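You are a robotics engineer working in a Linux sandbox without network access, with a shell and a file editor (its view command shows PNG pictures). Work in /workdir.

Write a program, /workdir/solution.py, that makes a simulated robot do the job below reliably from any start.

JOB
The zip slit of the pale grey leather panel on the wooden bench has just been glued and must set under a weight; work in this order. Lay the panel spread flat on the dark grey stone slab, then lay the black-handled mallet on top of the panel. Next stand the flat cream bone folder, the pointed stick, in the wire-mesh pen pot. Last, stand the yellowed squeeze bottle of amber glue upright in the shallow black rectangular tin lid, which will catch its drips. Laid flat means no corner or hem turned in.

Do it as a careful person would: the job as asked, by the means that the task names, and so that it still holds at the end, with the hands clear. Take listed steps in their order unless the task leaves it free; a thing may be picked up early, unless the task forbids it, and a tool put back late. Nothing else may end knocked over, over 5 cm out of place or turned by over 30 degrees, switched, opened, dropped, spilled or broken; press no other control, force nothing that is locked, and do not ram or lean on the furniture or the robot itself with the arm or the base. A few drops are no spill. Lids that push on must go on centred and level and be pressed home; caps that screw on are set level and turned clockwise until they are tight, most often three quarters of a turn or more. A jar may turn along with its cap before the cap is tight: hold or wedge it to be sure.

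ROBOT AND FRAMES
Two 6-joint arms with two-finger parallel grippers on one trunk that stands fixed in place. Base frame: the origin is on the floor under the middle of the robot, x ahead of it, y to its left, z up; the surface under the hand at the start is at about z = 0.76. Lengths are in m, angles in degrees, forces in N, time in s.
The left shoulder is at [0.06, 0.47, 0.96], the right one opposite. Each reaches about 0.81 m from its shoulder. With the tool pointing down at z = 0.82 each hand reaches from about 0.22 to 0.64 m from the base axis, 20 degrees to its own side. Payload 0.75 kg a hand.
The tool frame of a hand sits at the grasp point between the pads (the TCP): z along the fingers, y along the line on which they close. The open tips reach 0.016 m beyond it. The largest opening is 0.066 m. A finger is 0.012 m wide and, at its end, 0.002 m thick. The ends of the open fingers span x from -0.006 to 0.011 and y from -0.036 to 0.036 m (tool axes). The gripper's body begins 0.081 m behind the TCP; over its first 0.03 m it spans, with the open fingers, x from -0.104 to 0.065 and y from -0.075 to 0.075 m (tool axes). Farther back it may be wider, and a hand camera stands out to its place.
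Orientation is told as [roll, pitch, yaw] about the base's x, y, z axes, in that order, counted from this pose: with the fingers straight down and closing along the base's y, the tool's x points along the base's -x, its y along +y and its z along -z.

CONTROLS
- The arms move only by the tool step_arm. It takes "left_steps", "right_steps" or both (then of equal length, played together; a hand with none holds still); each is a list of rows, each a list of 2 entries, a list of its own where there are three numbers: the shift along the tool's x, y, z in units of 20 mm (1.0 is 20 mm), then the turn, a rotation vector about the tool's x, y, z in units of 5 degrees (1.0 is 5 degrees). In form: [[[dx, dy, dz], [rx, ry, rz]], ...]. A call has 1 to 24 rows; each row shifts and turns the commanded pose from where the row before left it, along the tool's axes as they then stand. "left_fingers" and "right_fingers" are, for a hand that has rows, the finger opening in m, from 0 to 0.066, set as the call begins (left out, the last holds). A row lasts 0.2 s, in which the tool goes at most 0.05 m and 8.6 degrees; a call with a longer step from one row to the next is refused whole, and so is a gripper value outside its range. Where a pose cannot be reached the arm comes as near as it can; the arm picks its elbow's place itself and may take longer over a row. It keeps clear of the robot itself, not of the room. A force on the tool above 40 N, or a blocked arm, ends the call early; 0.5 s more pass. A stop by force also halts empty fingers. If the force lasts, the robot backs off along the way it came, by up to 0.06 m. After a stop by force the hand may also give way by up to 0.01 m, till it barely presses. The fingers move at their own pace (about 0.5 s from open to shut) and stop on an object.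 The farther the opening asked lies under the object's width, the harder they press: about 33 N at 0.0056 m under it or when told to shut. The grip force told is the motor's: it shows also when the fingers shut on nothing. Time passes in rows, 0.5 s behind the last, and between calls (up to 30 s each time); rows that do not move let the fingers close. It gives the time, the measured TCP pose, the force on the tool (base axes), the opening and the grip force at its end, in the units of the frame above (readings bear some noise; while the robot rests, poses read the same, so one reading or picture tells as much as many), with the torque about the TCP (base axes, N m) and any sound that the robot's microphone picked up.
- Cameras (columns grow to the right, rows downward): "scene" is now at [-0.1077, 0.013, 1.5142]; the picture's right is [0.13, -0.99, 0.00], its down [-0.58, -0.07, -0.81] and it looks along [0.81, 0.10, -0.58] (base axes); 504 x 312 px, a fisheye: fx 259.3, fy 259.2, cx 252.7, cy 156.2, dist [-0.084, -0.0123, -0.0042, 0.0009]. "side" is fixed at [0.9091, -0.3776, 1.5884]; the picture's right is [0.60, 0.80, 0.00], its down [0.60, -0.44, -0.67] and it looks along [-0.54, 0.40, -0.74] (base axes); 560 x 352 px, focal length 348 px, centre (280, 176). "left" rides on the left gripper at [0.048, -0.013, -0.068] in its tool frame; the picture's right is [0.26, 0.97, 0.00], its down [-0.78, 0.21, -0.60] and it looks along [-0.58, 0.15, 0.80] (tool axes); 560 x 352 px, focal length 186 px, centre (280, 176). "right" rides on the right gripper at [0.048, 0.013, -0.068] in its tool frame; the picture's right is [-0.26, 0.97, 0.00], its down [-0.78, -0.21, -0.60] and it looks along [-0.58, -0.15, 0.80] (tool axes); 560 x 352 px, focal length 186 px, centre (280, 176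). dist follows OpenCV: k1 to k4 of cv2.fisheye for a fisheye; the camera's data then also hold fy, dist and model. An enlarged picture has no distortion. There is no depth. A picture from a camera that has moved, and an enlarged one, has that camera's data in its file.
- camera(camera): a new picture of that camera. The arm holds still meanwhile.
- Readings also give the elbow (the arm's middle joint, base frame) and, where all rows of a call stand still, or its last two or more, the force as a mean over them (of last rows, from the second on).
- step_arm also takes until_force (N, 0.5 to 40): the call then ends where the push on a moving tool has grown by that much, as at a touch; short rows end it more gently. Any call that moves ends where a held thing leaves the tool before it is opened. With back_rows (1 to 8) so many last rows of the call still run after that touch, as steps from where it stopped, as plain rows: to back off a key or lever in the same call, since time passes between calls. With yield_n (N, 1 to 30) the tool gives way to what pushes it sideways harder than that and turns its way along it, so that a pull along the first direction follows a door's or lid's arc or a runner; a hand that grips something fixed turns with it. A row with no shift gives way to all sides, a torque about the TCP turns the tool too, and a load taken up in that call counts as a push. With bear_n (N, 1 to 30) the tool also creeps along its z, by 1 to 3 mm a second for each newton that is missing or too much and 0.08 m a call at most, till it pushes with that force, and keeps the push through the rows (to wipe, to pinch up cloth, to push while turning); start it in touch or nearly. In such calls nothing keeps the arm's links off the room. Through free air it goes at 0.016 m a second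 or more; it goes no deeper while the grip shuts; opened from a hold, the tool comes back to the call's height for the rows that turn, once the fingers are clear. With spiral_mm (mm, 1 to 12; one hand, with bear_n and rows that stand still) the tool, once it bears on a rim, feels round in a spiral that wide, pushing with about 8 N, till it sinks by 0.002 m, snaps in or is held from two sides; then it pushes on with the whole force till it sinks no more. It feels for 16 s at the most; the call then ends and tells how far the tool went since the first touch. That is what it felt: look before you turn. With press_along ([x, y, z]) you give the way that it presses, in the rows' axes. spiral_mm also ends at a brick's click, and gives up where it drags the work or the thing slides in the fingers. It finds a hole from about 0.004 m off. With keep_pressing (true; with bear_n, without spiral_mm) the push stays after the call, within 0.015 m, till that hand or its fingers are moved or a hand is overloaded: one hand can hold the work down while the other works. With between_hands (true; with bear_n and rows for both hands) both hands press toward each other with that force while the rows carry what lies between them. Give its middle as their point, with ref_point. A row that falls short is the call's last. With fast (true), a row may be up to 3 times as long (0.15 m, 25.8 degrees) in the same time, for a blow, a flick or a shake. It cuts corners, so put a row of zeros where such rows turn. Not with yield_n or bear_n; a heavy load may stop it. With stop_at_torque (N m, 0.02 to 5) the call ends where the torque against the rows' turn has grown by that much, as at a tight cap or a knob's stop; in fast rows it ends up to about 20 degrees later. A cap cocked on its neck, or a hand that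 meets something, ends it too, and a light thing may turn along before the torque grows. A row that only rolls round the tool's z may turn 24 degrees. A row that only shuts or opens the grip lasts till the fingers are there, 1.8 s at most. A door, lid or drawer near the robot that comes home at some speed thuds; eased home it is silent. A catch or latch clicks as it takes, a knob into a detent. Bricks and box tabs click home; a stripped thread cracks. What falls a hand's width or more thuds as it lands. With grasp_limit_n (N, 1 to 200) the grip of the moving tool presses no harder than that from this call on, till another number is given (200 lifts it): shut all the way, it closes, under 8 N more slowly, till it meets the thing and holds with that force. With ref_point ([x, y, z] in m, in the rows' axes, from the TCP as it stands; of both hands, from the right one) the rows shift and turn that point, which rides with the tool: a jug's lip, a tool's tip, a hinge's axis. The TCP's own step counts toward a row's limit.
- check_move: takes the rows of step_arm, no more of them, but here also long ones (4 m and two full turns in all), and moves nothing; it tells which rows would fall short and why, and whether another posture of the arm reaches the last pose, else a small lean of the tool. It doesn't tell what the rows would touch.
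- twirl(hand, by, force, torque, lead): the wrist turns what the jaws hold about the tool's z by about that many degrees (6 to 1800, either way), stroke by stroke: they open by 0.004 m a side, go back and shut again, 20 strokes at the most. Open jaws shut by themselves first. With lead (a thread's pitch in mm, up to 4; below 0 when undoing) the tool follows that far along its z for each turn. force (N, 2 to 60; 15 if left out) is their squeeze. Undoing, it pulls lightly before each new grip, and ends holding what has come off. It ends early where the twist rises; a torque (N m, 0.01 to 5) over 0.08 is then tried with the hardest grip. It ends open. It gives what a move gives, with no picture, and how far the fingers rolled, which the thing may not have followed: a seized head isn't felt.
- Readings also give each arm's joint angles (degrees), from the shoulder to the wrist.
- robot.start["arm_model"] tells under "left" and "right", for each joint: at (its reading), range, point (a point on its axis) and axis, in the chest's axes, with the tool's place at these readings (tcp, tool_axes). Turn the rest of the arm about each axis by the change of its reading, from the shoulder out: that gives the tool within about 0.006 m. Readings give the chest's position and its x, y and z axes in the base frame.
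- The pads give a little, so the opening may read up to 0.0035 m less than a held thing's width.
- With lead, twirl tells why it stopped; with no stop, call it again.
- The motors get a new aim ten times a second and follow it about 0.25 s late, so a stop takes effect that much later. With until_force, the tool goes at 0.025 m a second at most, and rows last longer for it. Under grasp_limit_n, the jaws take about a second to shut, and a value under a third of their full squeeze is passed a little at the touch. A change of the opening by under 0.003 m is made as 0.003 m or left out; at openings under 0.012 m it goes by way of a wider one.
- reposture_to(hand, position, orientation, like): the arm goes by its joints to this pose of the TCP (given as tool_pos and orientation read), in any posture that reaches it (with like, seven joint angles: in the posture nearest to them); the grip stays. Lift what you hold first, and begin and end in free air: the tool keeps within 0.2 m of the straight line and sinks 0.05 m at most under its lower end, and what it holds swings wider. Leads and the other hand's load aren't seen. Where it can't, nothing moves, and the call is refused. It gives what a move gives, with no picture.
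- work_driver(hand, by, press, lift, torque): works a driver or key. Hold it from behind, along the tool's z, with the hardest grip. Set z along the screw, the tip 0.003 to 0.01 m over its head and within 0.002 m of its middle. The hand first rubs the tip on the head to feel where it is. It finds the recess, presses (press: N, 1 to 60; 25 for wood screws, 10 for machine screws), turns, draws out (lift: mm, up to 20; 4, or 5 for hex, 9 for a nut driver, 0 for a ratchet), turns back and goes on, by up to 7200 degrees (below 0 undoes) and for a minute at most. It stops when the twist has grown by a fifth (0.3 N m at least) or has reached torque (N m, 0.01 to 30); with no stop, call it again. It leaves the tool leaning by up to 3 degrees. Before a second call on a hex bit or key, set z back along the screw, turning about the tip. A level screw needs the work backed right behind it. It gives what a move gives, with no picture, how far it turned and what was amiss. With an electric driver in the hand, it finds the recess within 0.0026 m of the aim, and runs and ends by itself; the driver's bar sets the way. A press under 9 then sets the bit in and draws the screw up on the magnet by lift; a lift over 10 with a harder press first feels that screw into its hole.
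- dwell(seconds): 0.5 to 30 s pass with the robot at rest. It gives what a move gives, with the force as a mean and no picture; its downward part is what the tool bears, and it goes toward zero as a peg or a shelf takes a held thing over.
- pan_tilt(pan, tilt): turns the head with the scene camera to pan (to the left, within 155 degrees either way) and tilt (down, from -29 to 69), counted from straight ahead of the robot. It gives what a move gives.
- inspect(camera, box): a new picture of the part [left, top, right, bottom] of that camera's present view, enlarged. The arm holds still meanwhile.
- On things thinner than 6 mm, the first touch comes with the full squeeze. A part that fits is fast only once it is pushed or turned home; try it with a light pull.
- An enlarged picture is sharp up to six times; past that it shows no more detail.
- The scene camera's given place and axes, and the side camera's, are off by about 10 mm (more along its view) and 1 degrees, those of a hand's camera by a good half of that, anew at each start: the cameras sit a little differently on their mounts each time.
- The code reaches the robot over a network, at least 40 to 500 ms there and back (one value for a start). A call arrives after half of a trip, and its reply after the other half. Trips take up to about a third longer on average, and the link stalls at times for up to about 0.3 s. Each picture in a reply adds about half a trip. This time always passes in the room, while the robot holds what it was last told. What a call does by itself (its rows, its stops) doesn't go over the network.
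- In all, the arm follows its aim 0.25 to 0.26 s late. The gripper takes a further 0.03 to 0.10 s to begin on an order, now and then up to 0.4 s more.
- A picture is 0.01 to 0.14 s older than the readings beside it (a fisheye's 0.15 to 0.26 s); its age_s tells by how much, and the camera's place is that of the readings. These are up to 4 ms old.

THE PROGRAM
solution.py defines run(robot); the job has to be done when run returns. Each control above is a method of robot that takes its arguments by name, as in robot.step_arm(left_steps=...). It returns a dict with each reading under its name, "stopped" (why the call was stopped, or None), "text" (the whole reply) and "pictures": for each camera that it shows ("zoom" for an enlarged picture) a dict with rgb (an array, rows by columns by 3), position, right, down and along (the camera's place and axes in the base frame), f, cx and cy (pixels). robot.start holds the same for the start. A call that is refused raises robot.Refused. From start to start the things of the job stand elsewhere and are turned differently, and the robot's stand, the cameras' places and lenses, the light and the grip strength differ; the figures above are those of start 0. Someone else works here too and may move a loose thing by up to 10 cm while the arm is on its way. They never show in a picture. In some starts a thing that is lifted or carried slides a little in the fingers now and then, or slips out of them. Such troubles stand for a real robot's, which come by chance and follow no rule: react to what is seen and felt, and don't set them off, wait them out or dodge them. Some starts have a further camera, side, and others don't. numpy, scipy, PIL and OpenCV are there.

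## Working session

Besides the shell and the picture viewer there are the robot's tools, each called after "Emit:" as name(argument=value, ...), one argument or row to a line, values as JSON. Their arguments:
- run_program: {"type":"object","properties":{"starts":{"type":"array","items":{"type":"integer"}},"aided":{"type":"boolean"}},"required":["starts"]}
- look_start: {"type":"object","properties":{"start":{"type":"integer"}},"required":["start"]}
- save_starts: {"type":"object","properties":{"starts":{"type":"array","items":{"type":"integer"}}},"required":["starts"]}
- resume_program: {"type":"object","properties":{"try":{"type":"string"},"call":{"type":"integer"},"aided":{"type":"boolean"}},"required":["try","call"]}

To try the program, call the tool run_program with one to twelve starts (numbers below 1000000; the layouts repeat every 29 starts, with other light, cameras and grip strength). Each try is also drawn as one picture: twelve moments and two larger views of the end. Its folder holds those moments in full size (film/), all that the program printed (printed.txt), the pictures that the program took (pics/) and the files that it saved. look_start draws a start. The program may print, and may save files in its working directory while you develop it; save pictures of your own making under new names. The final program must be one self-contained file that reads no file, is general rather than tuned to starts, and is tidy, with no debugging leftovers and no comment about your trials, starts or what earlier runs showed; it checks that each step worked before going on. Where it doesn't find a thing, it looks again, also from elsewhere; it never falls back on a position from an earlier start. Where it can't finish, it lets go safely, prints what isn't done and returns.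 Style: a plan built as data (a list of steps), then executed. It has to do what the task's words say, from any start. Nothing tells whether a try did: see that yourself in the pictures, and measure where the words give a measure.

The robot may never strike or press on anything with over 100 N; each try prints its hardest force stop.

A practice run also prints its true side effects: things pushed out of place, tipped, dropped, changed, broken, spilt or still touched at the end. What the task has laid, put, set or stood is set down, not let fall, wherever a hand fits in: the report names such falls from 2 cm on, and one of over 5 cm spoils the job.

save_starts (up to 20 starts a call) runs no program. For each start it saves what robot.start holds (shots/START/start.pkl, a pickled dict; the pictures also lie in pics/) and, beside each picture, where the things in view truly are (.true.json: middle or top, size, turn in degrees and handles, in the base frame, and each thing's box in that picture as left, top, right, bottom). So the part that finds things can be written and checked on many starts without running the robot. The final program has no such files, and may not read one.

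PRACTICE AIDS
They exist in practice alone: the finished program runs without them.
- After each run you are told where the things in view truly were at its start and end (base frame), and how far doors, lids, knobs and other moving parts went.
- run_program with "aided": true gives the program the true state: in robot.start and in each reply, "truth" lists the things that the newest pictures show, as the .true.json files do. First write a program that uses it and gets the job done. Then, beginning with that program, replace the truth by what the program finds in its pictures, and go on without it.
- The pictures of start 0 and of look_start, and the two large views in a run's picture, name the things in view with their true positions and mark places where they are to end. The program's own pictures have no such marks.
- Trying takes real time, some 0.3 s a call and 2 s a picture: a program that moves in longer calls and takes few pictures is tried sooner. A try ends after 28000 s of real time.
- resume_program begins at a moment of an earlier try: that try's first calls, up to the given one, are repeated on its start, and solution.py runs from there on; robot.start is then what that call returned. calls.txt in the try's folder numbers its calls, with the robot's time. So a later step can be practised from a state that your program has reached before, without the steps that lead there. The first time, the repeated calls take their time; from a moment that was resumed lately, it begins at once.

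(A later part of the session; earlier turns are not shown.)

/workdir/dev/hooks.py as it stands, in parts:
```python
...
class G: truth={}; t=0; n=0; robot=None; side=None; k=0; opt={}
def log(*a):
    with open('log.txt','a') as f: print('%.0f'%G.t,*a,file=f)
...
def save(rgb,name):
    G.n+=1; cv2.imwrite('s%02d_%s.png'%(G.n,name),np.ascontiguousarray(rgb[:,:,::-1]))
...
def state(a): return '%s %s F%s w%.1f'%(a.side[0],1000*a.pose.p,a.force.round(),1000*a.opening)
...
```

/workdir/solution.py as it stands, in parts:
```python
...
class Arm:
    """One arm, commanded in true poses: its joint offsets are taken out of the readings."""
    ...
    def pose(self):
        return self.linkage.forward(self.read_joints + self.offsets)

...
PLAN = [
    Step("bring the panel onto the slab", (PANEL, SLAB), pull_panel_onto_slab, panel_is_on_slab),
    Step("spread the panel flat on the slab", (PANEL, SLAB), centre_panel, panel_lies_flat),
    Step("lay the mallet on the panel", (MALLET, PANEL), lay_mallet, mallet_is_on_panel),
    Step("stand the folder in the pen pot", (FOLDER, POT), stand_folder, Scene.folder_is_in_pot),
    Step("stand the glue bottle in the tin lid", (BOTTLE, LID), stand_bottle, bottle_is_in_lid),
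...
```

```bash
cd /workdir && cp solution.py solution_v4.py && cat dev/hooks.py dev/t1.py; ls dev; ls runs/045_start224/pics | sed -n 60,130p | tr '\n' ' '
```

```text
# ======== development hooks (never part of the final program)
import pickle, time, os, json
np.set_printoptions(precision=1,suppress=True,linewidth=200)
NAMES={SLAB:'granite slab',PANEL:'bag panel in work',LID:'lift-off lid of the ink pad',POT:'pen pot',BOTTLE:'used glue bottle',MALLET:'two-faced mallet',FOLDER:'blunt bone folder'}
class G: truth={}; t=0; n=0; robot=None; side=None; k=0; opt={}
def log(*a):
    with open('log.txt','a') as f: print('%.0f'%G.t,*a,file=f)
class Spy:
    def __init__(s,r): s.r=r; s.start=r.start; s.Refused=r.Refused; s.see(r.start)
    def see(s,rep):
        for t in rep.get('truth',[]):
            if 'centre' in t: G.truth[t['name']]=t
        G.t=rep.get('time',G.t)
        x=[l for l in rep.get('text','').split('\n') if l.startswith(('sound','heard','stopped','note')) or 'short' in l or 'thud' in l]
        if x: log('   !',' '.join(x)[:170])
    def __getattr__(s,n):
        def f(**k):
            rep=getattr(s.r,n)(**k); s.see(rep); return rep
        return f
def save(rgb,name):
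    G.n+=1; cv2.imwrite('s%02d_%s.png'%(G.n,name),np.ascontiguousarray(rgb[:,:,::-1]))
def snap(P,name,half=60):
    c=G.side
    if c is None or not G.opt.get('snap'): return
    u,v=View.of(c).project(np.array(P,float)); H,W=c['rgb'].shape[:2]
    u=np.clip(u,half,W-half); v=np.clip(v,half*.63,H-half*.63)
    save(G.robot.inspect(camera='side',box=[int(u-half),int(v-half*.62),int(u+half),int(v+half*.62)])['pictures']['zoom']['rgb'],name)
def versus(thing,P):
    if thing.name=='panel': thing=PANEL
    t=G.truth.get(NAMES[thing])
    if not t: return ''
    mid={PANEL:(0,-.006,.001),BOTTLE:(0,0,.059),MALLET:(0,0,.012),POT:(0,0,.049),FOLDER:(0,0,.0035)}.get(thing,thing.middle)
    d=1000*(P.apply(mid)-t['centre']); tl=np.degrees(np.arccos(np.clip(P.R[2,2],-1,1)))
    if thing is PANEL:
        o=np.array(t['own_corners']); return 'err %s %.1f top %s open %s cz %s'%(d,wrap(bearing(P.R[:,0])-90-bearing(o[2]+o[3]-o[0]-o[1])),t['top_z'],t['lies_open'],(1000*o[:,2]).astype(int))
    return 'err %s %.1f tilt %.0f/%s'%(d,wrap(bearing(P.R[:,0])-t['yaw'],min(90,thing.period)),tl,t['tilt'])
_fit=fit
def fit(thing,pose,views,spread,*r):
    P,sup=_fit(thing,pose,views,spread,*r); G.k+=1
    if len(views)>1 or sup<0.85 or thing.name in [t.name for t in G.opt.get('step',())]:
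        log('  fit#%d'%G.k,thing.name,len(views),'held' if spread is not RESTING else '','%.2f'%sup,(1000*P.p).round(),'%.0f'%bearing(P.R[:,0]),versus(thing,P))
    return P,sup
def pack(v): return dict(rgb=cv2.imencode('.png',np.uint8(v.rgb))[1],pose=(v.pose.p,v.pose.R),K=v.K,balls=v.arm_balls)
def dump(name,scene,**k):
    G.n+=1; pickle.dump(dict(k,poses={t.name:(p.p,p.R) for t,p in scene.poses.items()},truth=G.truth),open('d%03d_%s.pkl'%(G.n,name),'wb'))
_views_of=Scene.views_of
def views_of(s,thing,pose,arm):
    vs=_views_of(s,thing,pose,arm); P=arm.pose
    dump(thing.name.split()[-1],s,thing=thing.name,guess=(pose.p,pose.R),tool=(P.p,P.R),opening=arm.opening,squeeze=arm.squeeze,views=[pack(v) for v in vs]); return vs
Scene.views_of=views_of
_gs=Scene.grip_seen
def grip_seen(s,thing,arm,grip):
    r=_gs(s,thing,arm,grip); log('  HELD',thing.name,'before:',versus(thing,arm.pose*grip.inverse()),'after:',versus(thing,arm.pose*r.inverse()),'w%.1f'%(1000*arm.opening)); return r
Scene.grip_seen=grip_seen
_survey=Scene.survey
def survey(s,*a,**k):
    before={t.name:(p.p,p.R) for t,p in s.poses.items()}; t=time.process_time(); r=_survey(s,*a,**k)
    dump('survey',s,before=before,views=[pack(s.top_view)]); log('survey d%d missing'%G.n,[t.name for t in THINGS if t not in s.poses],'cpu %.0f'%(time.process_time()-t)); return r
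Scene.survey=survey
def state(a): return '%s %s F%s w%.1f'%(a.side[0],1000*a.pose.p,a.force.round(),1000*a.opening)
_follow=Arm.follow
def follow(a,poses,**o):
    try: return _follow(a,poses,**o)
    finally:
        if G.opt.get('moves') and poses: log('   mv',len(poses),state(a),'off',1000*(a.pose.p-poses[-1].p),'%.1f'%a.pose.gap(poses[-1])[1],'e%d'%a.read_joints[2])
        if a.squeeze>5 and G.opt.get('snap',0)>1: snap(a.pose.p,'mv')
        if G.opt.get('watch') and POT in G.opt.get('step',()): G.robot.camera(camera=a.side); log('     ',*[(G.truth[NAMES[t]]['centre'],G.truth[NAMES[t]]['tilt']) for t in (POT,FOLDER)])
Arm.follow=follow
_fingers=Arm.fingers
def fingers(a,w,**o):
    b=state(a); r=_fingers(a,w,**o); log('  fingers',b,'->',state(a)); snap(a.pose.p,'open' if w else 'shut'); return r
Arm.fingers=fingers
_play=Arm.play
def play(a,rows,opening=None,**o):
    D=G.opt.get('drop',{}); t=G.opt.get('step',[0])[0]
    if a.holding and D.get(t) and opening is None:
        run=np.cumsum([0.02*np.linalg.norm(r[0]) for r in rows]); k=int(np.searchsorted(run,D[t][0]))
        if D[t][0]<0:
            P=a.pose; k=len(rows); run=run*0
            for i,(d,w) in enumerate(rows):
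                P=P*Pose(0.02*np.array(d),rot_about(5*np.array(w)))
                if np.hypot(*(P.p-G.truth[NAMES[G.opt['step'][1]]]['centre'])[:2])<-D[t][0]: k=i; break
        if k<len(rows):
            D[t].pop(0); _play(a,rows[:k],**o); _play(a,rows[k:k+2],a.opening+0.012,**o); a.opening=0; log('DROP',t.name,state(a)); snap(a.pose.p*(1,1,0)+(0,0,.8),'drop',90); return 'dropped on purpose'
        if rows: D[t][0]-=run[-1]
    return _play(a,rows,opening,**o)
Arm.play=play
_calibrate=calibrate
def calibrate(arms,eyes):
    f='/workdir/dev/cal/%s.npy'%G.key
    if os.path.exists(f) and not G.opt.get('recal'):
        x=np.load(f).reshape(5,6); eyes.head_error=x[0]
        for i,a in enumerate(arms): a.offsets,a.mount_error=x[1+2*i:3+2*i]
        move_both(arms,[rest_pose(a) for a in arms])
    else:
        _calibrate(arms,eyes); np.save(os.path.basename(f),np.hstack([eyes.head_error]+[v for a in arms for v in (a.offsets,a.mount_error)]))
    log('cal',eyes.head_error,*[a.offsets for a in arms])
_mg=match_grain
def match_grain(v,r):
    m=_mg(v,r); log('  grain',m and len(m[0])); return m
_carry_out=carry_out
def carry_out(job,step,*a,**k):
    G.opt['step']=step.things; log('STEP',step.what); r=_carry_out(job,step,*a,**k); log('STEP ->',r); return r
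_run=run
def run(robot):
    G.robot=Spy(robot); G.side=robot.start['pictures'].get('side'); G.key='_'.join(map(str,robot.start['left_tool_pos']))
    G.sid=json.load(open('/workdir/dev/ids.json')).get(G.key); t=time.time()
    if 'tweak' in globals(): tweak()
    _run(G.robot); log('wall',time.time()-t,'cpu',time.process_time())
def tweak():
    G.opt.update(snap=0,moves=1)
bstat.py
cal
col.py
common.py
dd.py
devlib.py
e1.png
e2.png
ed.py
ends.py
ends2.py
exp1.py
exp10.py
exp11.py
exp12.py
exp2.py
exp3.py
exp4.py
exp5.py
exp6.py
exp7.py
exp8.py
exp9.py
false.py
fit1.py
fit2.py
fstat.py
hooks.py
ids.json
lib0.py
lidtest.py
m_a.png
m_b.png
m_c.png
moved.py
ms.py
mstat.py
peek.py
plantest.py
pot.py
prim.py
psup.py
pt2.py
reg.py
reg2.py
res.py
resurvey.py
shape.py
surv.py
t1.py
t2.py
t3.py
t4.py
v.png
vis.py
vis2.py
048_zoom.png 049_zoom.json 049_zoom.png 052_zoom.json 052_zoom.png 053_right.json 053_right.png 055_zoom.json 055_zoom.png 056_right.json 056_right.png 058_zoom.json 058_zoom.png 059_right.json 059_right.png 062_zoom.json 062_zoom.png 063_right.json 063_right.png 068_zoom.json 068_zoom.png 069_right.json 069_right.png 076_zoom.json 076_zoom.png 077_zoom.json 077_zoom.png 078_zoom.json 078_zoom.png 079_zoom.json 079_zoom.png 080_zoom.json 080_zoom.png 081_zoom.json 081_zoom.png 082_zoom.json 082_zoom.png 083_zoom.json 083_zoom.png 086_zoom.json 086_zoom.png 087_right.json 087_right.png 089_zoom.json 089_zoom.png 090_right.json 090_right.png 092_zoom.json 092_zoom.png 093_right.json 093_right.png 096_zoom.json 096_zoom.png 097_right.json 097_right.png 101_zoom.json 101_zoom.png 102_right.json 102_right.png 113_zoom.json 113_zoom.png 114_zoom.json 114_zoom.png 115_zoom.json 115_zoom.png 116_zoom.json 116_zoom.png 117_zoom.json 117_zoom.png 118_zoom.json 118_zoom.png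 
```

```bash
cd /workdir && grep -l "bring the panel" runs/0{3[0-9],40}_*/printed.txt | while read f; do echo $f; grep "bring the panel" $f | cut -c1-160; done; ls -d runs/*pinch* 2>/dev/null
```

```text
runs/030_start0/printed.txt
While trying to bring the panel onto the slab: the panel is not in the left hand.
While trying to bring the panel onto the slab: the panel is not in the left hand.
While trying to bring the panel onto the slab: the panel is not in the left hand.
While trying to bring the panel onto the slab: the panel is not in the left hand.
While trying to bring the panel onto the slab: the panel is not in the left hand.
While trying to bring the panel onto the slab: the panel is not in the left hand.
While trying to bring the panel onto the slab: the panel is not in the left hand.
Not done: bring the panel onto the slab; spread the panel flat on the slab; lay the mallet on the panel; stand the bone folder in the pen pot; stand the glue bo
runs/030_start16/printed.txt
While trying to bring the panel onto the slab: the panel is not in the right hand.
While trying to bring the panel onto the slab: the panel is not in the right hand.
While trying to bring the panel onto the slab: the panel is not in the right hand.
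While trying to bring the panel onto the slab: the panel is not in the right hand.
While trying to bring the panel onto the slab: the panel is not in the right hand.
While trying to bring the panel onto the slab: the panel is not in the right hand.
While trying to bring the panel onto the slab: the panel is not in the right hand.
Not done: bring the panel onto the slab; spread the panel flat on the slab; lay the mallet on the panel; stand the bone folder in the pen pot; stand the glue bo
runs/030_start18/printed.txt
While trying to bring the panel onto the slab: the panel is not in the right hand.
While trying to bring the panel onto the slab: the panel is not in the right hand.
While trying to bring the panel onto the slab: the panel is not in the right hand.
While trying to bring the panel onto the slab: the panel is not in the right hand.
While trying to bring the panel onto the slab: the panel is not in the right hand.
While trying to bring the panel onto the slab: the panel is not in the right hand.
While trying to bring the panel onto the slab: the panel is not in the right hand.
Not done: bring the panel onto the slab; spread the panel flat on the slab; lay the mallet on the panel; stand the bone folder in the pen pot; stand the glue bo
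runs/030_start19/printed.txt
While trying to bring the panel onto the slab: the panel is not in the right hand.
While trying to bring the panel onto the slab: the panel is not in the right hand.
While trying to bring the panel onto the slab: the panel is not in the right hand.
While trying to bring the panel onto the slab: the panel is not in the right hand.
While trying to bring the panel onto the slab: the panel is not in the right hand.
While trying to bring the panel onto the slab: the panel is not in the right hand.
While trying to bring the panel onto the slab: the panel is not in the right hand.
Not done: bring the panel onto the slab; spread the panel flat on the slab; lay the mallet on the panel; stand the bone folder in the pen pot; stand the glue bo
runs/030_start20/printed.txt
While trying to bring the panel onto the slab: the panel is not in the right hand.
While trying to bring the panel onto the slab: the panel is not in the right hand.
While trying to bring the panel onto the slab: the panel is not in the right hand.
While trying to bring the panel onto the slab: the panel is not in the right hand.
While trying to bring the panel onto the slab: the panel is not in the right hand.
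While trying to bring the panel onto the slab: the panel is not in the right hand.
While trying to bring the panel onto the slab: the panel is not in the right hand.
Not done: bring the panel onto the slab; spread the panel flat on the slab; lay the mallet on the panel; stand the bone folder in the pen pot; stand the glue bo
runs/030_start22/printed.txt
While trying to bring the panel onto the slab: the panel is not in the right hand.
While trying to bring the panel onto the slab: the panel is not in the right hand.
While trying to bring the panel onto the slab: the panel is not in the right hand.
While trying to bring the panel onto the slab: the panel is not in the right hand.
While trying to bring the panel onto the slab: the panel is not in the right hand.
While trying to bring the panel onto the slab: the panel is not in the right hand.
While trying to bring the panel onto the slab: the panel is not in the right hand.
Not done: bring the panel onto the slab; spread the panel flat on the slab; lay the mallet on the panel; stand the bone folder in the pen pot; stand the glue bo
runs/030_start23/printed.txt
While trying to bring the panel onto the slab: the panel is not in the right hand.
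While trying to bring the panel onto the slab: the panel is not in the right hand.
While trying to bring the panel onto the slab: the panel is not in the right hand.
While trying to bring the panel onto the slab: the panel is not in the right hand.
While trying to bring the panel onto the slab: the panel is not in the right hand.
While trying to bring the panel onto the slab: the panel is not in the right hand.
While trying to bring the panel onto the slab: the panel is not in the right hand.
Not done: bring the panel onto the slab; spread the panel flat on the slab; lay the mallet on the panel; stand the bone folder in the pen pot; stand the glue bo
runs/030_start24/printed.txt
While trying to bring the panel onto the slab: the panel is not in the right hand.
While trying to bring the panel onto the slab: the panel is not in the right hand.
While trying to bring the panel onto the slab: the panel is not in the right hand.
While trying to bring the panel onto the slab: the panel is not in the right hand.
While trying to bring the panel onto the slab: the panel is not in the right hand.
While trying to bring the panel onto the slab: the panel is not in the right hand.
While trying to bring the panel onto the slab: the panel is not in the right hand.
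Not done: bring the panel onto the slab; spread the panel flat on the slab; lay the mallet on the panel; stand the bone folder in the pen pot; stand the glue bo
runs/030_start26/printed.txt
While trying to bring the panel onto the slab: the panel is not in the left hand.
While trying to bring the panel onto the slab: the panel is not in the left hand.
While trying to bring the panel onto the slab: the panel is not in the left hand.
While trying to bring the panel onto the slab: the panel is not in the left hand.
While trying to bring the panel onto the slab: the panel is not in the left hand.
While trying to bring the panel onto the slab: the panel is not in the left hand.
While trying to bring the panel onto the slab: the panel is not in the left hand.
Not done: bring the panel onto the slab; spread the panel flat on the slab; lay the mallet on the panel; stand the bone folder in the pen pot; stand the glue bo
runs/030_start27/printed.txt
While trying to bring the panel onto the slab: the panel is not in the left hand.
While trying to bring the panel onto the slab: the panel is not in the left hand.
While trying to bring the panel onto the slab: the panel is not in the left hand.
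While trying to bring the panel onto the slab: the panel is not in the left hand.
While trying to bring the panel onto the slab: the panel is not in the left hand.
While trying to bring the panel onto the slab: the panel is not in the left hand.
While trying to bring the panel onto the slab: the panel is not in the left hand.
Not done: bring the panel onto the slab; spread the panel flat on the slab; lay the mallet on the panel; stand the bone folder in the pen pot; stand the glue bo
runs/030_start6/printed.txt
While trying to bring the panel onto the slab: the panel is not in the right hand.
While trying to bring the panel onto the slab: the panel is not in the right hand.
While trying to bring the panel onto the slab: the panel is not in the right hand.
While trying to bring the panel onto the slab: the panel is not in the right hand.
While trying to bring the panel onto the slab: the panel is not in the right hand.
While trying to bring the panel onto the slab: the panel is not in the right hand.
While trying to bring the panel onto the slab: the panel is not in the right hand.
Not done: bring the panel onto the slab; spread the panel flat on the slab; lay the mallet on the panel; stand the bone folder in the pen pot; stand the glue bo
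runs/030_start8/printed.txt
While trying to bring the panel onto the slab: the panel is not in the right hand.
While trying to bring the panel onto the slab: the panel is not in the right hand.
While trying to bring the panel onto the slab: the panel is not in the right hand.
While trying to bring the panel onto the slab: the panel is not in the right hand.
While trying to bring the panel onto the slab: the panel is not in the right hand.
While trying to bring the panel onto the slab: the panel is not in the right hand.
While trying to bring the panel onto the slab: the panel is not in the right hand.
Not done: bring the panel onto the slab; spread the panel flat on the slab; lay the mallet on the panel; stand the bone folder in the pen pot; stand the glue bo
runs/031_start8/printed.txt
While trying to bring the panel onto the slab: the panel is not in the right hand.
While trying to bring the panel onto the slab: stopped in row 3 (right hand): the held thing left the tool.
While trying to bring the panel onto the slab: stopped in row 4 (right hand): the held thing left the tool.
runs/033_start28/printed.txt
While trying to bring the panel onto the slab: the slab was not found.
While trying to bring the panel onto the slab: the slab was not found.
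runs/040_start137/printed.txt
While trying to bring the panel onto the slab: the panel is not in the right hand.
```

```bash
cd /workdir && for d in runs/0{36,39,40}_*; do [ -f $d/log.txt ] && { echo -n "$(basename $d) "; awk '/STEP bring/{f=1} /STEP spread/{f=0} f&&/fingers/{print; exit}' $d/log.txt | cut -c1-170; }; done
cat > dev/t5.py <<'EOF'
def tweak():
    G.opt.update(snap=1,moves=1)
    del PLAN[1:]
_press=Arm.press
def press(a,f):
    _press(a,f); log('  pressed',state(a),'tilt %.2f'%np.degrees(a.pose.R[2,1]),'pitch %.1f'%np.degrees(a.pose.R[2,0]))
    save(G.robot.camera(camera=a.side)['pictures'][a.side]['rgb'],'press')
Arm.press=press
_f2=Arm.fingers
def f2(a,w,**o):
    r=_f2(a,w,**o); log('   squeeze',a.squeeze,r)
    if not w: save(G.robot.camera(camera=a.side)['pictures'][a.side]['rgb'],'shutcam')
    return r
Arm.fingers=f2
EOF
cat src/*.py dev/hooks.py dev/t5.py > solution.py
```

```text
036_start60 85   fingers r [ 293.2 -287.1  776.6] F[-11.  -7.  25.] w40.0 -> r [ 294.6 -285.9  776.7] F[-3. -3. 25.] w4.8
036_start65 82   fingers r [ 293.6 -186.8  777. ] F[-4. -4. 22.] w39.7 -> r [ 294.8 -185.1  776.9] F[-4. -5. 18.] w2.5
036_start66 75   fingers r [ 293.5 -237.3  777.3] F[ -9. -10.  25.] w39.6 -> r [ 295.9 -235.9  777.2] F[-6. -6. 24.] w4.2
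036_start67 78   fingers r [ 248.4 -235.   777.5] F[-6. -7. 21.] w39.9 -> r [ 249.1 -234.3  777.6] F[-3. -3. 22.] w2.3
036_start72 70   fingers r [ 299.4 -131.8  775.9] F[-2. -2. 25.] w40.3 -> r [ 300.5 -130.   775.8] F[-2. -3. 21.] w5.5
036_start75 83   fingers l [ 298.4 -141.3  779.8] F[-5. 13. 19.] w40.0 -> l [ 300.6 -142.3  779.9] F[-3.  8. 17.] w2.8
039_start113 109   fingers l [306.5 -91.9 777. ] F[-4. 10. 20.] w40.0 -> l [307.6 -94.2 777.2] F[-4. 10. 18.] w4.4
039_start114 89   fingers l [295.9 -95.2 779.1] F[ 2. -8. 21.] w40.0 -> l [297.9 -95.4 779.2] F[-5. 12. 16.] w1.9
039_start115 71   fingers r [ 250.1 -240.1  776.5] F[-4. -5. 22.] w40.3 -> r [ 250.8 -239.3  776.4] F[-4. -6. 18.] w3.0
039_start116 97   fingers l [247.6 -39.7 779.6] F[-0.  3. 20.] w40.0 -> l [247.6 -42.  779.6] F[-0. -1. 18.] w5.3
039_start117 62   fingers r [ 246.  -182.3  776.9] F[ -7. -10.  22.] w40.3 -> r [ 247.5 -179.6  776.9] F[-4. -5. 20.] w2.1
039_start118 75   fingers r [ 292.8 -287.2  776.8] F[-11.  -9.  23.] w39.8 -> r [ 294.4 -285.8  776.8] F[-6. -7. 21.] w3.9
039_start119 71   fingers r [ 242.  -137.1  775.2] F[-7. -9. 22.] w39.8 -> r [ 244.6 -135.6  775.5] F[-1. -5. 20.] w4.6
039_start120 76   fingers r [ 301.9 -285.5  776.8] F[-12.  -9.  20.] w40.3 -> r [ 303.9 -284.4  777.2] F[-8. -5. 19.] w5.5
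039_start121 74   fingers r [ 300.5 -189.3  777.2] F[ -9. -11.  20.] w40.1 -> r [ 301.1 -188.4  777.4] F[-4. -6. 20.] w4.6
039_start122 71   fingers r [ 237.2 -133.6  776.6] F[ -6. -13.  20.] w40.3 -> r [ 238.8 -131.3  776.5] F[-2. -3. 18.] w2.3
039_start124 91   fingers r [ 297.  -236.7  777.2] F[-3. -2. 21.] w40.0 -> r [ 297.2 -236.4  777.2] F[-4. -4. 18.] w2.2
039_start72 40   fingers r [ 298.4 -132.7  775.8] F[-5. -6. 21.] w40.1 -> r [ 300.4 -130.8  776.1] F[-4. -6. 19.] w5.8
040_start116 55   fingers l [250.3 -45.  779.7] F[-2.  5. 21.] w40.0 -> l [250.7 -46.8 779.5] F[-6. 15. 18.] w2.1
040_start126 82   fingers r [ 255.4 -129.4  777.5] F[ -7. -11.  20.] w40.3 -> r [ 256.  -127.5  777.7] F[-5. -7. 21.] w3.8
040_start127 73   fingers r [ 304.8 -181.6  776.8] F[-4. -6. 23.] w40.3 -> r [ 305.8 -180.3  776.8] F[-0. -2. 23.] w7.7
040_start128 82   fingers r [ 305.2 -235.1  777.2] F[-3. -2. 24.] w40.0 -> r [ 307.2 -234.1  777. ] F[-3. -4. 22.] w4.4
040_start129 68   fingers r [ 301.  -189.2  778.9] F[-11. -11.  22.] w40.0 -> r [ 302.4 -187.1  779.1] F[-5. -5. 21.] w6.7
040_start131 89   fingers r [ 247.6 -232.3  777.6] F[-11. -13.  24.] w40.2 -> r [ 249.9 -230.3  777.3] F[-6. -8. 20.] w5.1
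040_start134 76   fingers r [ 296.5 -184.9  777.4] F[-6. -8. 21.] w40.1 -> r [ 297.2 -182.9  777.5] F[-4. -6. 19.] w7.1
040_start135 69   fingers r [ 299.3 -234.4  777.1] F[-11. -10.  21.] w40.3 -> r [ 301.4 -233.2  776.9] F[-4. -4. 20.] w4.2
040_start136 72   fingers r [ 301.4 -237.2  777.1] F[-6. -4. 24.] w40.1 -> r [ 302.9 -236.   777.3] F[-4. -3. 21.] w4.8
040_start137 81   fingers r [ 248.9 -237.1  777.2] F[ 3.  2. 24.] w40.3 -> r [ 247.8 -236.3  777.2] F[-0. -1. 19.] w0.0
040_start138 82   fingers r [ 292.4 -192.6  776.9] F[-4. -4. 21.] w40.4 -> r [ 293.6 -191.5  776.6] F[-5. -5. 18.] w3.6
040_start139 70   fingers r [ 297.  -136.6  777.3] F[-3. -6. 23.] w40.3 -> r [ 297.9 -133.7  777.1] F[-2. -4. 22.] w2.4
```

Emit:
run_program(
  starts=[224,208,221,137,8],
  aided=true,
)

```text
start 224: the program ran to its end; ended at 213 s after 169 calls; force stops 0; side effects: none; picture: runs/046_start224/film.png
truly, at the start (base frame, m): bag panel in work middle [0.28, -0.317, 0.761], its own corners [[0.191, -0.234, 0.761], [0.222, -0.423, 0.762], [0.353, -0.402, 0.761], [0.322, -0.213, 0.761]], 100% lying open; granite slab top [0.337, -0.088, 0.789], turned 86.0 degrees; two-faced mallet middle [0.763, -0.171, 0.772], turned 93.0 degrees; blunt bone folder middle [0.261, 0.107, 0.763], turned -31.0 degrees; pen pot top [0.43, 0.16, 0.764], turned 154.0 degrees; used glue bottle middle [0.511, 0.044, 0.819], turned -106.0 degrees; ink pad lid top [0.403, -0.43, 0.764], turned -96.0 degrees; nozzle cap of the used glue bottle middle [0.511, 0.044, 0.898], turned -106.0 degrees; pen pot middle [0.43, 0.16, 0.809], turned 154.0 degrees; granite slab middle [0.337, -0.088, 0.775], turned 86.0 degrees; pad of work tickets middle [0.63, 0.185, 0.763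], turned -84.0 degrees; lift-off lid of the ink pad middle [0.403, -0.43, 0.765], turned -96.0 degrees; pencil middle [0.58, 0.36, 0.764], turned -80.0 degrees
truly, at the end (base frame, m): bag panel in work middle [0.341, -0.087, 0.791], its own corners [[0.278, 0.015, 0.791], [0.257, -0.175, 0.791], [0.389, -0.188, 0.791], [0.407, 0.003, 0.791]], 100% lying open; granite slab top [0.337, -0.088, 0.789], turned 86.0 degrees; two-faced mallet middle [0.763, -0.171, 0.772], turned 93.0 degrees; blunt bone folder middle [0.261, 0.107, 0.763], turned -31.0 degrees; pen pot top [0.43, 0.16, 0.764], turned 154.0 degrees; used glue bottle middle [0.511, 0.044, 0.819], turned -106.0 degrees; ink pad lid top [0.403, -0.43, 0.764], turned -96.0 degrees; lift-off lid of the ink pad middle [0.403, -0.43, 0.765], turned -96.0 degrees; glue brush middle [0.335, -0.776, 0.765], turned -87.0 degrees; lid of the glue pot middle [0.36, -0.85, 0.818], turned -90.0 degrees; glue pot middle [0.36, -0.85, 0.791], turned -90.0 degrees
truly, parts that move: drying fan vanes turns from 0 (shut) to 180 (open) degrees: 0 at the start, 0 to 0 on the way, 0 at the end
While trying to bring the panel onto the slab: stopped in row 4 (right hand): the held thing left the tool.
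While trying to bring the panel onto the slab: stopped in row 4 (right hand): the held thing left the tool.
The job is done.

start 208: the program ran to its end; ended at 132 s after 105 calls; force stops 0; side effects: none; picture: runs/046_start208/film.png
truly, at the start (base frame, m): bag panel in work middle [0.33, -0.267, 0.761], its own corners [[0.241, -0.184, 0.761], [0.272, -0.373, 0.762], [0.403, -0.352, 0.761], [0.372, -0.163, 0.761]], 100% lying open; granite slab top [0.388, -0.016, 0.789], turned 175.0 degrees; two-faced mallet middle [0.685, -0.191, 0.772], turned 113.0 degrees; blunt bone folder middle [0.324, 0.148, 0.763], turned 23.0 degrees; pen pot top [0.506, 0.166, 0.764], turned 55.0 degrees; used glue bottle middle [0.627, 0.118, 0.819], turned 74.0 degrees; ink pad lid top [0.473, -0.317, 0.764], turned 111.0 degrees; granite slab middle [0.388, -0.016, 0.775], turned 175.0 degrees; pen pot middle [0.506, 0.166, 0.809], turned 55.0 degrees; nozzle cap of the used glue bottle middle [0.627, 0.118, 0.898], turned 74.0 degrees; lift-off lid of the ink pad middle [0.473, -0.317, 0.765], turned 111.0 degrees; pad of work tickets middle [0.68, 0.235, 0.763], turned -84.0 degrees
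truly, at the end (base frame, m): bag panel in work middle [0.386, -0.032, 0.791], its own corners [[0.316, 0.066, 0.791], [0.31, -0.126, 0.791], [0.442, -0.129, 0.791], [0.444, 0.063, 0.791]], 100% lying open; granite slab top [0.388, -0.016, 0.789], turned 175.0 degrees; two-faced mallet middle [0.685, -0.191, 0.772], turned 113.0 degrees; blunt bone folder middle [0.324, 0.148, 0.763], turned 23.0 degrees; pen pot top [0.506, 0.166, 0.764], turned 55.0 degrees; used glue bottle middle [0.627, 0.118, 0.819], turned 74.0 degrees; ink pad lid top [0.473, -0.317, 0.764], turned 111.0 degrees; glue brush middle [0.385, -0.726, 0.765], turned -87.0 degrees; lid of the glue pot middle [0.41, -0.8, 0.818], turned -90.0 degrees; lift-off lid of the ink pad middle [0.473, -0.317, 0.765], turned 111.0 degrees; glue pot middle [0.41, -0.8, 0.791], turned -90.0 degrees
The job is done.

start 221: the program ran to its end; ended at 130 s after 96 calls; force stops 0; side effects: none; picture: runs/046_start221/film.png
truly, at the start (base frame, m): bag panel in work middle [0.33, -0.267, 0.761], its own corners [[0.241, -0.184, 0.761], [0.272, -0.373, 0.762], [0.403, -0.352, 0.761], [0.372, -0.163, 0.761]], 100% lying open; granite slab top [0.361, 0.001, 0.789], turned 13.0 degrees; two-faced mallet middle [0.675, -0.25, 0.772], turned 82.0 degrees; blunt bone folder middle [0.336, 0.291, 0.763], turned 174.0 degrees; pen pot top [0.559, 0.216, 0.764], turned 54.0 degrees; used glue bottle middle [0.581, 0.069, 0.819], turned 66.0 degrees; ink pad lid top [0.465, -0.28, 0.764], turned -90.0 degrees; granite slab middle [0.361, 0.001, 0.775], turned 13.0 degrees; nozzle cap of the used glue bottle middle [0.581, 0.069, 0.898], turned 66.0 degrees; pen pot middle [0.559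, 0.216, 0.809], turned 54.0 degrees; lift-off lid of the ink pad middle [0.465, -0.28, 0.765], turned -90.0 degrees; pad of work tickets middle [0.68, 0.235, 0.763], turned -84.0 degrees
truly, at the end (base frame, m): bag panel in work middle [0.352, -0.008, 0.791], its own corners [[0.266, 0.076, 0.791], [0.293, -0.113, 0.791], [0.424, -0.093, 0.791], [0.392, 0.096, 0.791]], 100% lying open; granite slab top [0.361, 0.001, 0.789], turned 13.0 degrees; two-faced mallet middle [0.675, -0.25, 0.772], turned 82.0 degrees; blunt bone folder middle [0.336, 0.291, 0.763], turned 174.0 degrees; pen pot top [0.559, 0.216, 0.764], turned 54.0 degrees; used glue bottle middle [0.581, 0.069, 0.819], turned 66.0 degrees; ink pad lid top [0.465, -0.28, 0.764], turned -90.0 degrees; glue brush middle [0.385, -0.726, 0.765], turned -87.0 degrees; lid of the glue pot middle [0.41, -0.8, 0.818], turned -90.0 degrees; lift-off lid of the ink pad middle [0.465, -0.28, 0.765], turned -90.0 degrees; glue pot middle [0.41, -0.8, 0.791], turned -90.0 degrees
The job is done.

start 137: the program ran to its end; ended at 84 s after 71 calls; force stops 0; side effects: none; picture: runs/046_start137/film.png
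truly, at the start (base frame, m): bag panel in work middle [0.28, -0.317, 0.761], its own corners [[0.191, -0.234, 0.761], [0.222, -0.423, 0.762], [0.353, -0.402, 0.761], [0.322, -0.213, 0.761]], 100% lying open; granite slab top [0.337, -0.088, 0.789], turned 86.0 degrees; two-faced mallet middle [0.763, -0.171, 0.772], turned 93.0 degrees; blunt bone folder middle [0.261, 0.107, 0.763], turned -31.0 degrees; pen pot top [0.43, 0.16, 0.764], turned 154.0 degrees; used glue bottle middle [0.511, 0.044, 0.819], turned -106.0 degrees; ink pad lid top [0.403, -0.43, 0.764], turned -96.0 degrees; nozzle cap of the used glue bottle middle [0.511, 0.044, 0.898], turned -106.0 degrees; granite slab middle [0.337, -0.088, 0.775], turned 86.0 degrees; lift-off lid of the ink pad middle [0.403, -0.43, 0.765], turned -96.0 degrees; pen pot middle [0.43, 0.16, 0.809], turned 154.0 degrees
truly, at the end (base frame, m): bag panel in work middle [0.346, -0.09, 0.791], its own corners [[0.277, 0.009, 0.791], [0.268, -0.183, 0.791], [0.4, -0.188, 0.791], [0.406, 0.004, 0.791]], 100% lying open; granite slab top [0.337, -0.088, 0.789], turned 86.0 degrees; two-faced mallet middle [0.763, -0.171, 0.772], turned 93.0 degrees; blunt bone folder middle [0.261, 0.107, 0.763], turned -31.0 degrees; pen pot top [0.43, 0.16, 0.764], turned 154.0 degrees; used glue bottle middle [0.511, 0.044, 0.819], turned -106.0 degrees; ink pad lid top [0.403, -0.43, 0.764], turned -96.0 degrees; lift-off lid of the ink pad middle [0.403, -0.43, 0.765], turned -96.0 degrees; glue brush middle [0.335, -0.776, 0.765], turned -87.0 degrees; lid of the glue pot middle [0.36, -0.85, 0.818], turned -90.0 degrees; glue pot middle [0.36, -0.85, 0.791], turned -90.0 degrees
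The job is done.

start 8: the program ran to its end; ended at 74 s after 72 calls; force stops 0; side effects: none; picture: runs/046_start8/film.png
truly, at the start (base frame, m): bag panel in work middle [0.33, -0.317, 0.761], its own corners [[0.241, -0.234, 0.761], [0.272, -0.423, 0.762], [0.403, -0.402, 0.761], [0.372, -0.213, 0.761]], 100% lying open; granite slab top [0.349, -0.057, 0.789], turned -55.0 degrees; two-faced mallet middle [0.744, -0.24, 0.772], turned 42.0 degrees; blunt bone folder middle [0.357, 0.139, 0.763], turned 4.0 degrees; pen pot top [0.547, 0.128, 0.764], turned -98.0 degrees; used glue bottle middle [0.683, 0.004, 0.819], turned 128.0 degrees; ink pad lid top [0.465, -0.33, 0.764], turned -90.0 degrees; granite slab middle [0.349, -0.057, 0.775], turned -55.0 degrees; pen pot middle [0.547, 0.128, 0.809], turned -98.0 degrees; nozzle cap of the used glue bottle middle [0.683, 0.004, 0.898], turned 128.0 degrees; lift-off lid of the ink pad middle [0.465, -0.33, 0.765], turned -90.0 degrees; pad of work tickets middle [0.68, 0.185, 0.763], turned -84.0 degrees
truly, at the end (base frame, m): bag panel in work middle [0.349, -0.058, 0.791], its own corners [[0.235, -0.021, 0.791], [0.343, -0.179, 0.791], [0.452, -0.104, 0.791], [0.341, 0.053, 0.791]], 100% lying open; granite slab top [0.349, -0.057, 0.789], turned -55.0 degrees; two-faced mallet middle [0.744, -0.24, 0.772], turned 42.0 degrees; blunt bone folder middle [0.357, 0.139, 0.763], turned 4.0 degrees; pen pot top [0.547, 0.128, 0.764], turned -98.0 degrees; used glue bottle middle [0.683, 0.004, 0.819], turned 128.0 degrees; ink pad lid top [0.465, -0.33, 0.764], turned -90.0 degrees; lift-off lid of the ink pad middle [0.465, -0.33, 0.765], turned -90.0 degrees; glue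 brush middle [0.385, -0.776, 0.765], turned -87.0 degrees; lid of the glue pot middle [0.41, -0.85, 0.818], turned -90.0 degrees
The job is done.
```

```bash
cd /workdir && cp solution_v4.py solution.py; grep -v -E "fit#|grain" runs/046_start224/log.txt | cut -c1-170 | sed -n 3,75p; for s in 208 221 137 8; do echo $s; grep -E "pressed|fingers|squeeze" runs/046_start$s/log.txt | head -3; done; ls runs/046_start224/s*png
```

```text
50 STEP bring the panel onto the slab
68    mv 14 r [ 248.4 -272.8  952.9] F[-7. -8. -1.] w40.0 off [-0.4 -1.4 -1.7] 0.8 e124
70    mv 2 r [ 247.5 -237.6  939.5] F[-6. -9. -0.] w40.0 off [-0.5 -0.8 -0.5] 0.3 e121
72    mv 3 r [ 248.8 -233.4  830.4] F[0. 2. 6.] w40.0 off [0.8 3.3 2.9] 0.4 e129
74    mv 2 r [ 247.6 -236.7  808.8] F[-0.  3.  7.] w40.0 off [-0.5  0.  -0.7] 0.1 e131
77    mv 2 r [ 247.6 -236.8  788.4] F[2. 1. 7.] w40.0 off [-0.2  0.  -1.1] 0.4 e131
78    mv 2 r [ 248.7 -237.3  782.4] F[ 1. -1.  7.] w40.0 off [ 0.9 -0.5 -0.1] 0.1 e131
79    mv 3 r [ 247.8 -237.1  779.1] F[2. 1. 7.] w40.0 off [ 0.1 -0.3  0.6] 0.1 e132
81   pressed r [ 247.8 -237.1  777.2] F[-1. -4. 21.] w40.4 tilt -0.03 pitch 0.1
88   fingers r [ 247.8 -237.1  777.2] F[-1. -4. 21.] w40.4 -> r [ 247.4 -236.2  777.1] F[-2. -2. 20.] w5.4
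88    squeeze 5.3 None
91    ! stopped in row 4 (right hand): the held thing left the tool; the commanded pose is now the measured one
91    mv 9 r [ 246.9 -237.7  806.1] F[-3. -2. -0.] w0.0 off [ -0.9  -0.9 -73.9] 0.9 e130
96    mv 20 r [ 247.3 -498.5 1047.5] F[-6.  2. -9.] w0.0 off [-2.7  1.5 -2.5] 0.7 e122
96 survey d10 missing [] cpu 1
104    mv 13 r [ 261.6 -277.4  956.5] F[-8. -8. -2.] w40.0 off [ 3.  -5.2  1.1] 0.5 e122
106    mv 2 r [ 260.6 -234.1  940.4] F[-7. -9. -1.] w40.0 off [0.2 0.4 0.4] 0.2 e118
108    mv 3 r [ 260.8 -233.   829.2] F[2. 1. 5.] w40.0 off [0.3 1.5 1.7] 0.5 e128
111    mv 2 r [ 259.8 -233.7  808.5] F[0. 2. 7.] w40.0 off [-0.5  0.9 -1. ] 0.5 e129
113    mv 2 r [ 261.1 -235.2  788.8] F[0. 2. 6.] w40.0 off [ 0.9 -0.6 -0.7] 0.3 e129
114    mv 2 r [ 260.6 -234.9  783.2] F[2. 1. 7.] w40.0 off [ 0.5 -0.3  0.7] 0.2 e129
115    mv 3 r [ 259.3 -234.3  778.2] F[1. 1. 7.] w40.0 off [-0.8  0.4 -0.3] 0.3 e129
121   pressed r [ 260.  -233.4  777.2] F[-4. -4. 20.] w40.7 tilt -0.02 pitch -0.3
128   fingers r [ 260.  -233.4  777.2] F[-4. -4. 20.] w40.7 -> r [ 260.  -233.2  777.2] F[-4. -4. 19.] w3.2
128    squeeze 4.8 None
131    ! stopped in row 4 (right hand): the held thing left the tool; the commanded pose is now the measured one
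131    mv 9 r [ 258.3 -235.2  803.8] F[-2. -3.  1.] w0.0 off [ -1.8  -0.5 -76.2] 1.0 e128
136    mv 20 r [ 247.7 -500.3 1047.9] F[-7.  2. -7.] w0.0 off [-2.3 -0.3 -2.1] 0.5 e122
136 survey d19 missing [] cpu 1
144    mv 14 r [ 262.6 -269.9  956.1] F[-7. -8. -2.] w40.0 off [ 0.2 -0.7  1.7] 0.5 e121
147    mv 2 r [ 265.9 -234.6  939.8] F[-7. -9. -0.] w40.0 off [ 1.2 -1.  -0.2] 0.2 e118
149    mv 3 r [ 266.2 -232.4  830.1] F[1. 2. 6.] w40.0 off [1.5 1.2 2.6] 0.2 e127
151    mv 2 r [ 264.4 -233.3  808.4] F[3. 2. 7.] w40.0 off [-0.2  0.3 -1.1] 0.3 e128
153    mv 2 r [ 264.  -232.8  789.8] F[-0.  0.  6.] w40.0 off [-0.6  0.8  0.3] 0.8 e128
155    mv 2 r [ 264.4 -234.6  781.9] F[-1.  0.  8.] w40.0 off [-0.2 -1.  -0.6] 0.3 e129
156    mv 2 r [ 265.7 -233.6  778.1] F[3. 2. 7.] w40.0 off [ 1.1  0.  -0.4] 0.3 e129
164   pressed r [ 266.5 -233.4  777.2] F[-2. -4. 23.] w40.3 tilt 0.08 pitch -0.3
171   fingers r [ 266.5 -233.4  777.2] F[-2. -4. 23.] w40.3 -> r [ 266.7 -231.8  777. ] F[-5. -4. 21.] w8.4
171    squeeze 6.1 None
174    mv 9 r [ 264.6 -236.4  873. ] F[  2.   0. -10.] w2.2 off [-0.  -2.8 -7. ] 1.4 e124
175    mv 1 r [ 264.7 -231.8  881.1] F[ 4.  3. -7.] w2.2 off [0.1 1.8 1.1] 0.4 e124
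178    mv 11 r [ 323.5 -123.4  874.1] F[ -9. -13.   0.] w2.2 off [-1.1 -1.8  1.6] 0.6 e95
181    mv 9 r [332.8 -32.2 840.5] F[-10. -17.   2.] w2.2 off [ 2.6 -0.4 -2. ] 0.5 e71
183    mv 5 r [331.6  -1.4 828.9] F[ -9. -16.   2.] w2.2 off [-0.5  0.4  1.4] 0.3 e62
184    mv 3 r [330.3  -2.2 809.6] F[1. 2. 6.] w2.2 off [-1.8 -0.4 -1.9] 0.3 e64
186   fingers r [330.3  -2.2 809.6] F[1. 2. 6.] w2.2 -> r [329.6  -2.9 807.9] F[2. 2. 4.] w40.2
186    squeeze 0.0 None
188    mv 2 r [333.   -1.5 832. ] F[ 0.  2. -9.] w40.2 off [ 0.9  0.3 -0.5] 0.2 e62
190   fingers r [333.   -1.5 832. ] F[ 0.  2. -9.] w40.2 -> r [333.7  -0.3 835. ] F[ 3.  5. -7.] w4.3
190    squeeze 0.1 None
191    mv 3 r [330.6  -5.3 818.5] F[1. 2. 5.] w4.3 off [-1.5 -3.5 -1. ] 0.2 e64
193    mv 4 r [334.7   1.  810.1] F[-10. -17.   4.] w4.4 off [2.7 2.8 1.6] 0.4 e62
199   pressed r [337.6   7.1 807.5] F[-4. -6. 17.] w4.4 tilt -0.04 pitch -1.8
201    mv 4 r [329.5  -6.7 839.5] F[ 1. -0. -8.] w4.3 off [ -2.6  -5.  -18. ] 2.1 e61
209    mv 17 r [ 247.  -501.7 1039.5] F[ 4.  2. -8.] w4.3 off [ -3.   -1.7 -10.5] 3.0 e123
209 survey d31 missing [] cpu 3
209 STEP -> True
209 wall 299.685822725296 cpu 25.292938613
208
81   pressed r [ 304.8 -181.8  777.3] F[ -7. -10.  22.] w39.6 tilt -0.01 pitch -1.2
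88   fingers r [ 304.8 -181.8  777.3] F[ -7. -10.  22.] w39.6 -> r [ 305.8 -180.6  777.6] F[-4. -4. 21.] w3.3
88    squeeze 5.8 None
221
83   pressed r [ 295.4 -185.1  777.8] F[-11. -12.  23.] w40.1 tilt 0.06 pitch -0.5
86   fingers r [ 295.4 -185.1  777.8] F[-11. -12.  23.] w40.1 -> r [ 296.3 -184.   777.8] F[-5. -6. 22.] w8.2
86    squeeze 18.8 None
137
41   pressed r [ 251.9 -232.3  777.2] F[-2. -2. 23.] w40.3 tilt 0.05 pitch -0.7
48   fingers r [ 251.9 -232.3  777.2] F[-2. -2. 23.] w40.3 -> r [ 251.8 -231.6  777.2] F[-2. -1. 17.] w6.3
48    squeeze 7.2 None
8
34   pressed r [ 294.8 -238.7  777.5] F[-10. -10.  20.] w40.3 tilt -0.12 pitch 0.4
37   fingers r [ 294.8 -238.7  777.5] F[-10. -10.  20.] w40.3 -> r [ 295.6 -237.   777.4] F[-2. -3. 21.] w2.2
37    squeeze 20.4 None
runs/046_start224/s07_press.png
runs/046_start224/s08_shut.png
runs/046_start224/s09_shutcam.png
runs/046_start224/s16_press.png
runs/046_start224/s17_shut.png
runs/046_start224/s18_shutcam.png
runs/046_start224/s25_press.png
runs/046_start224/s26_shut.png
runs/046_start224/s27_shutcam.png
runs/046_start224/s28_open.png
runs/046_start224/s29_open.png
runs/046_start224/s30_press.png
```

```bash
cd /workdir && python - <<'EOF'
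import cv2,numpy as np,glob
rows=[]
for r,ks in (('046_start224',(7,16,25)),):
    for k in ks:
        ims=[cv2.resize(cv2.imread(glob.glob(f'runs/{r}/s{k+i:02d}_*')[0]),(560,352)) for i in range(3)]
        rows.append(np.hstack(ims))
for r in ('046_start221',):
    fs=sorted(glob.glob(f'runs/{r}/s*_*.png'))[:3]
    rows.append(np.hstack([cv2.resize(cv2.imread(f),(560,352)) for f in fs]))
cv2.imwrite('dev/v.png',np.vstack(rows))
EOF
```

```text
(no output)
```

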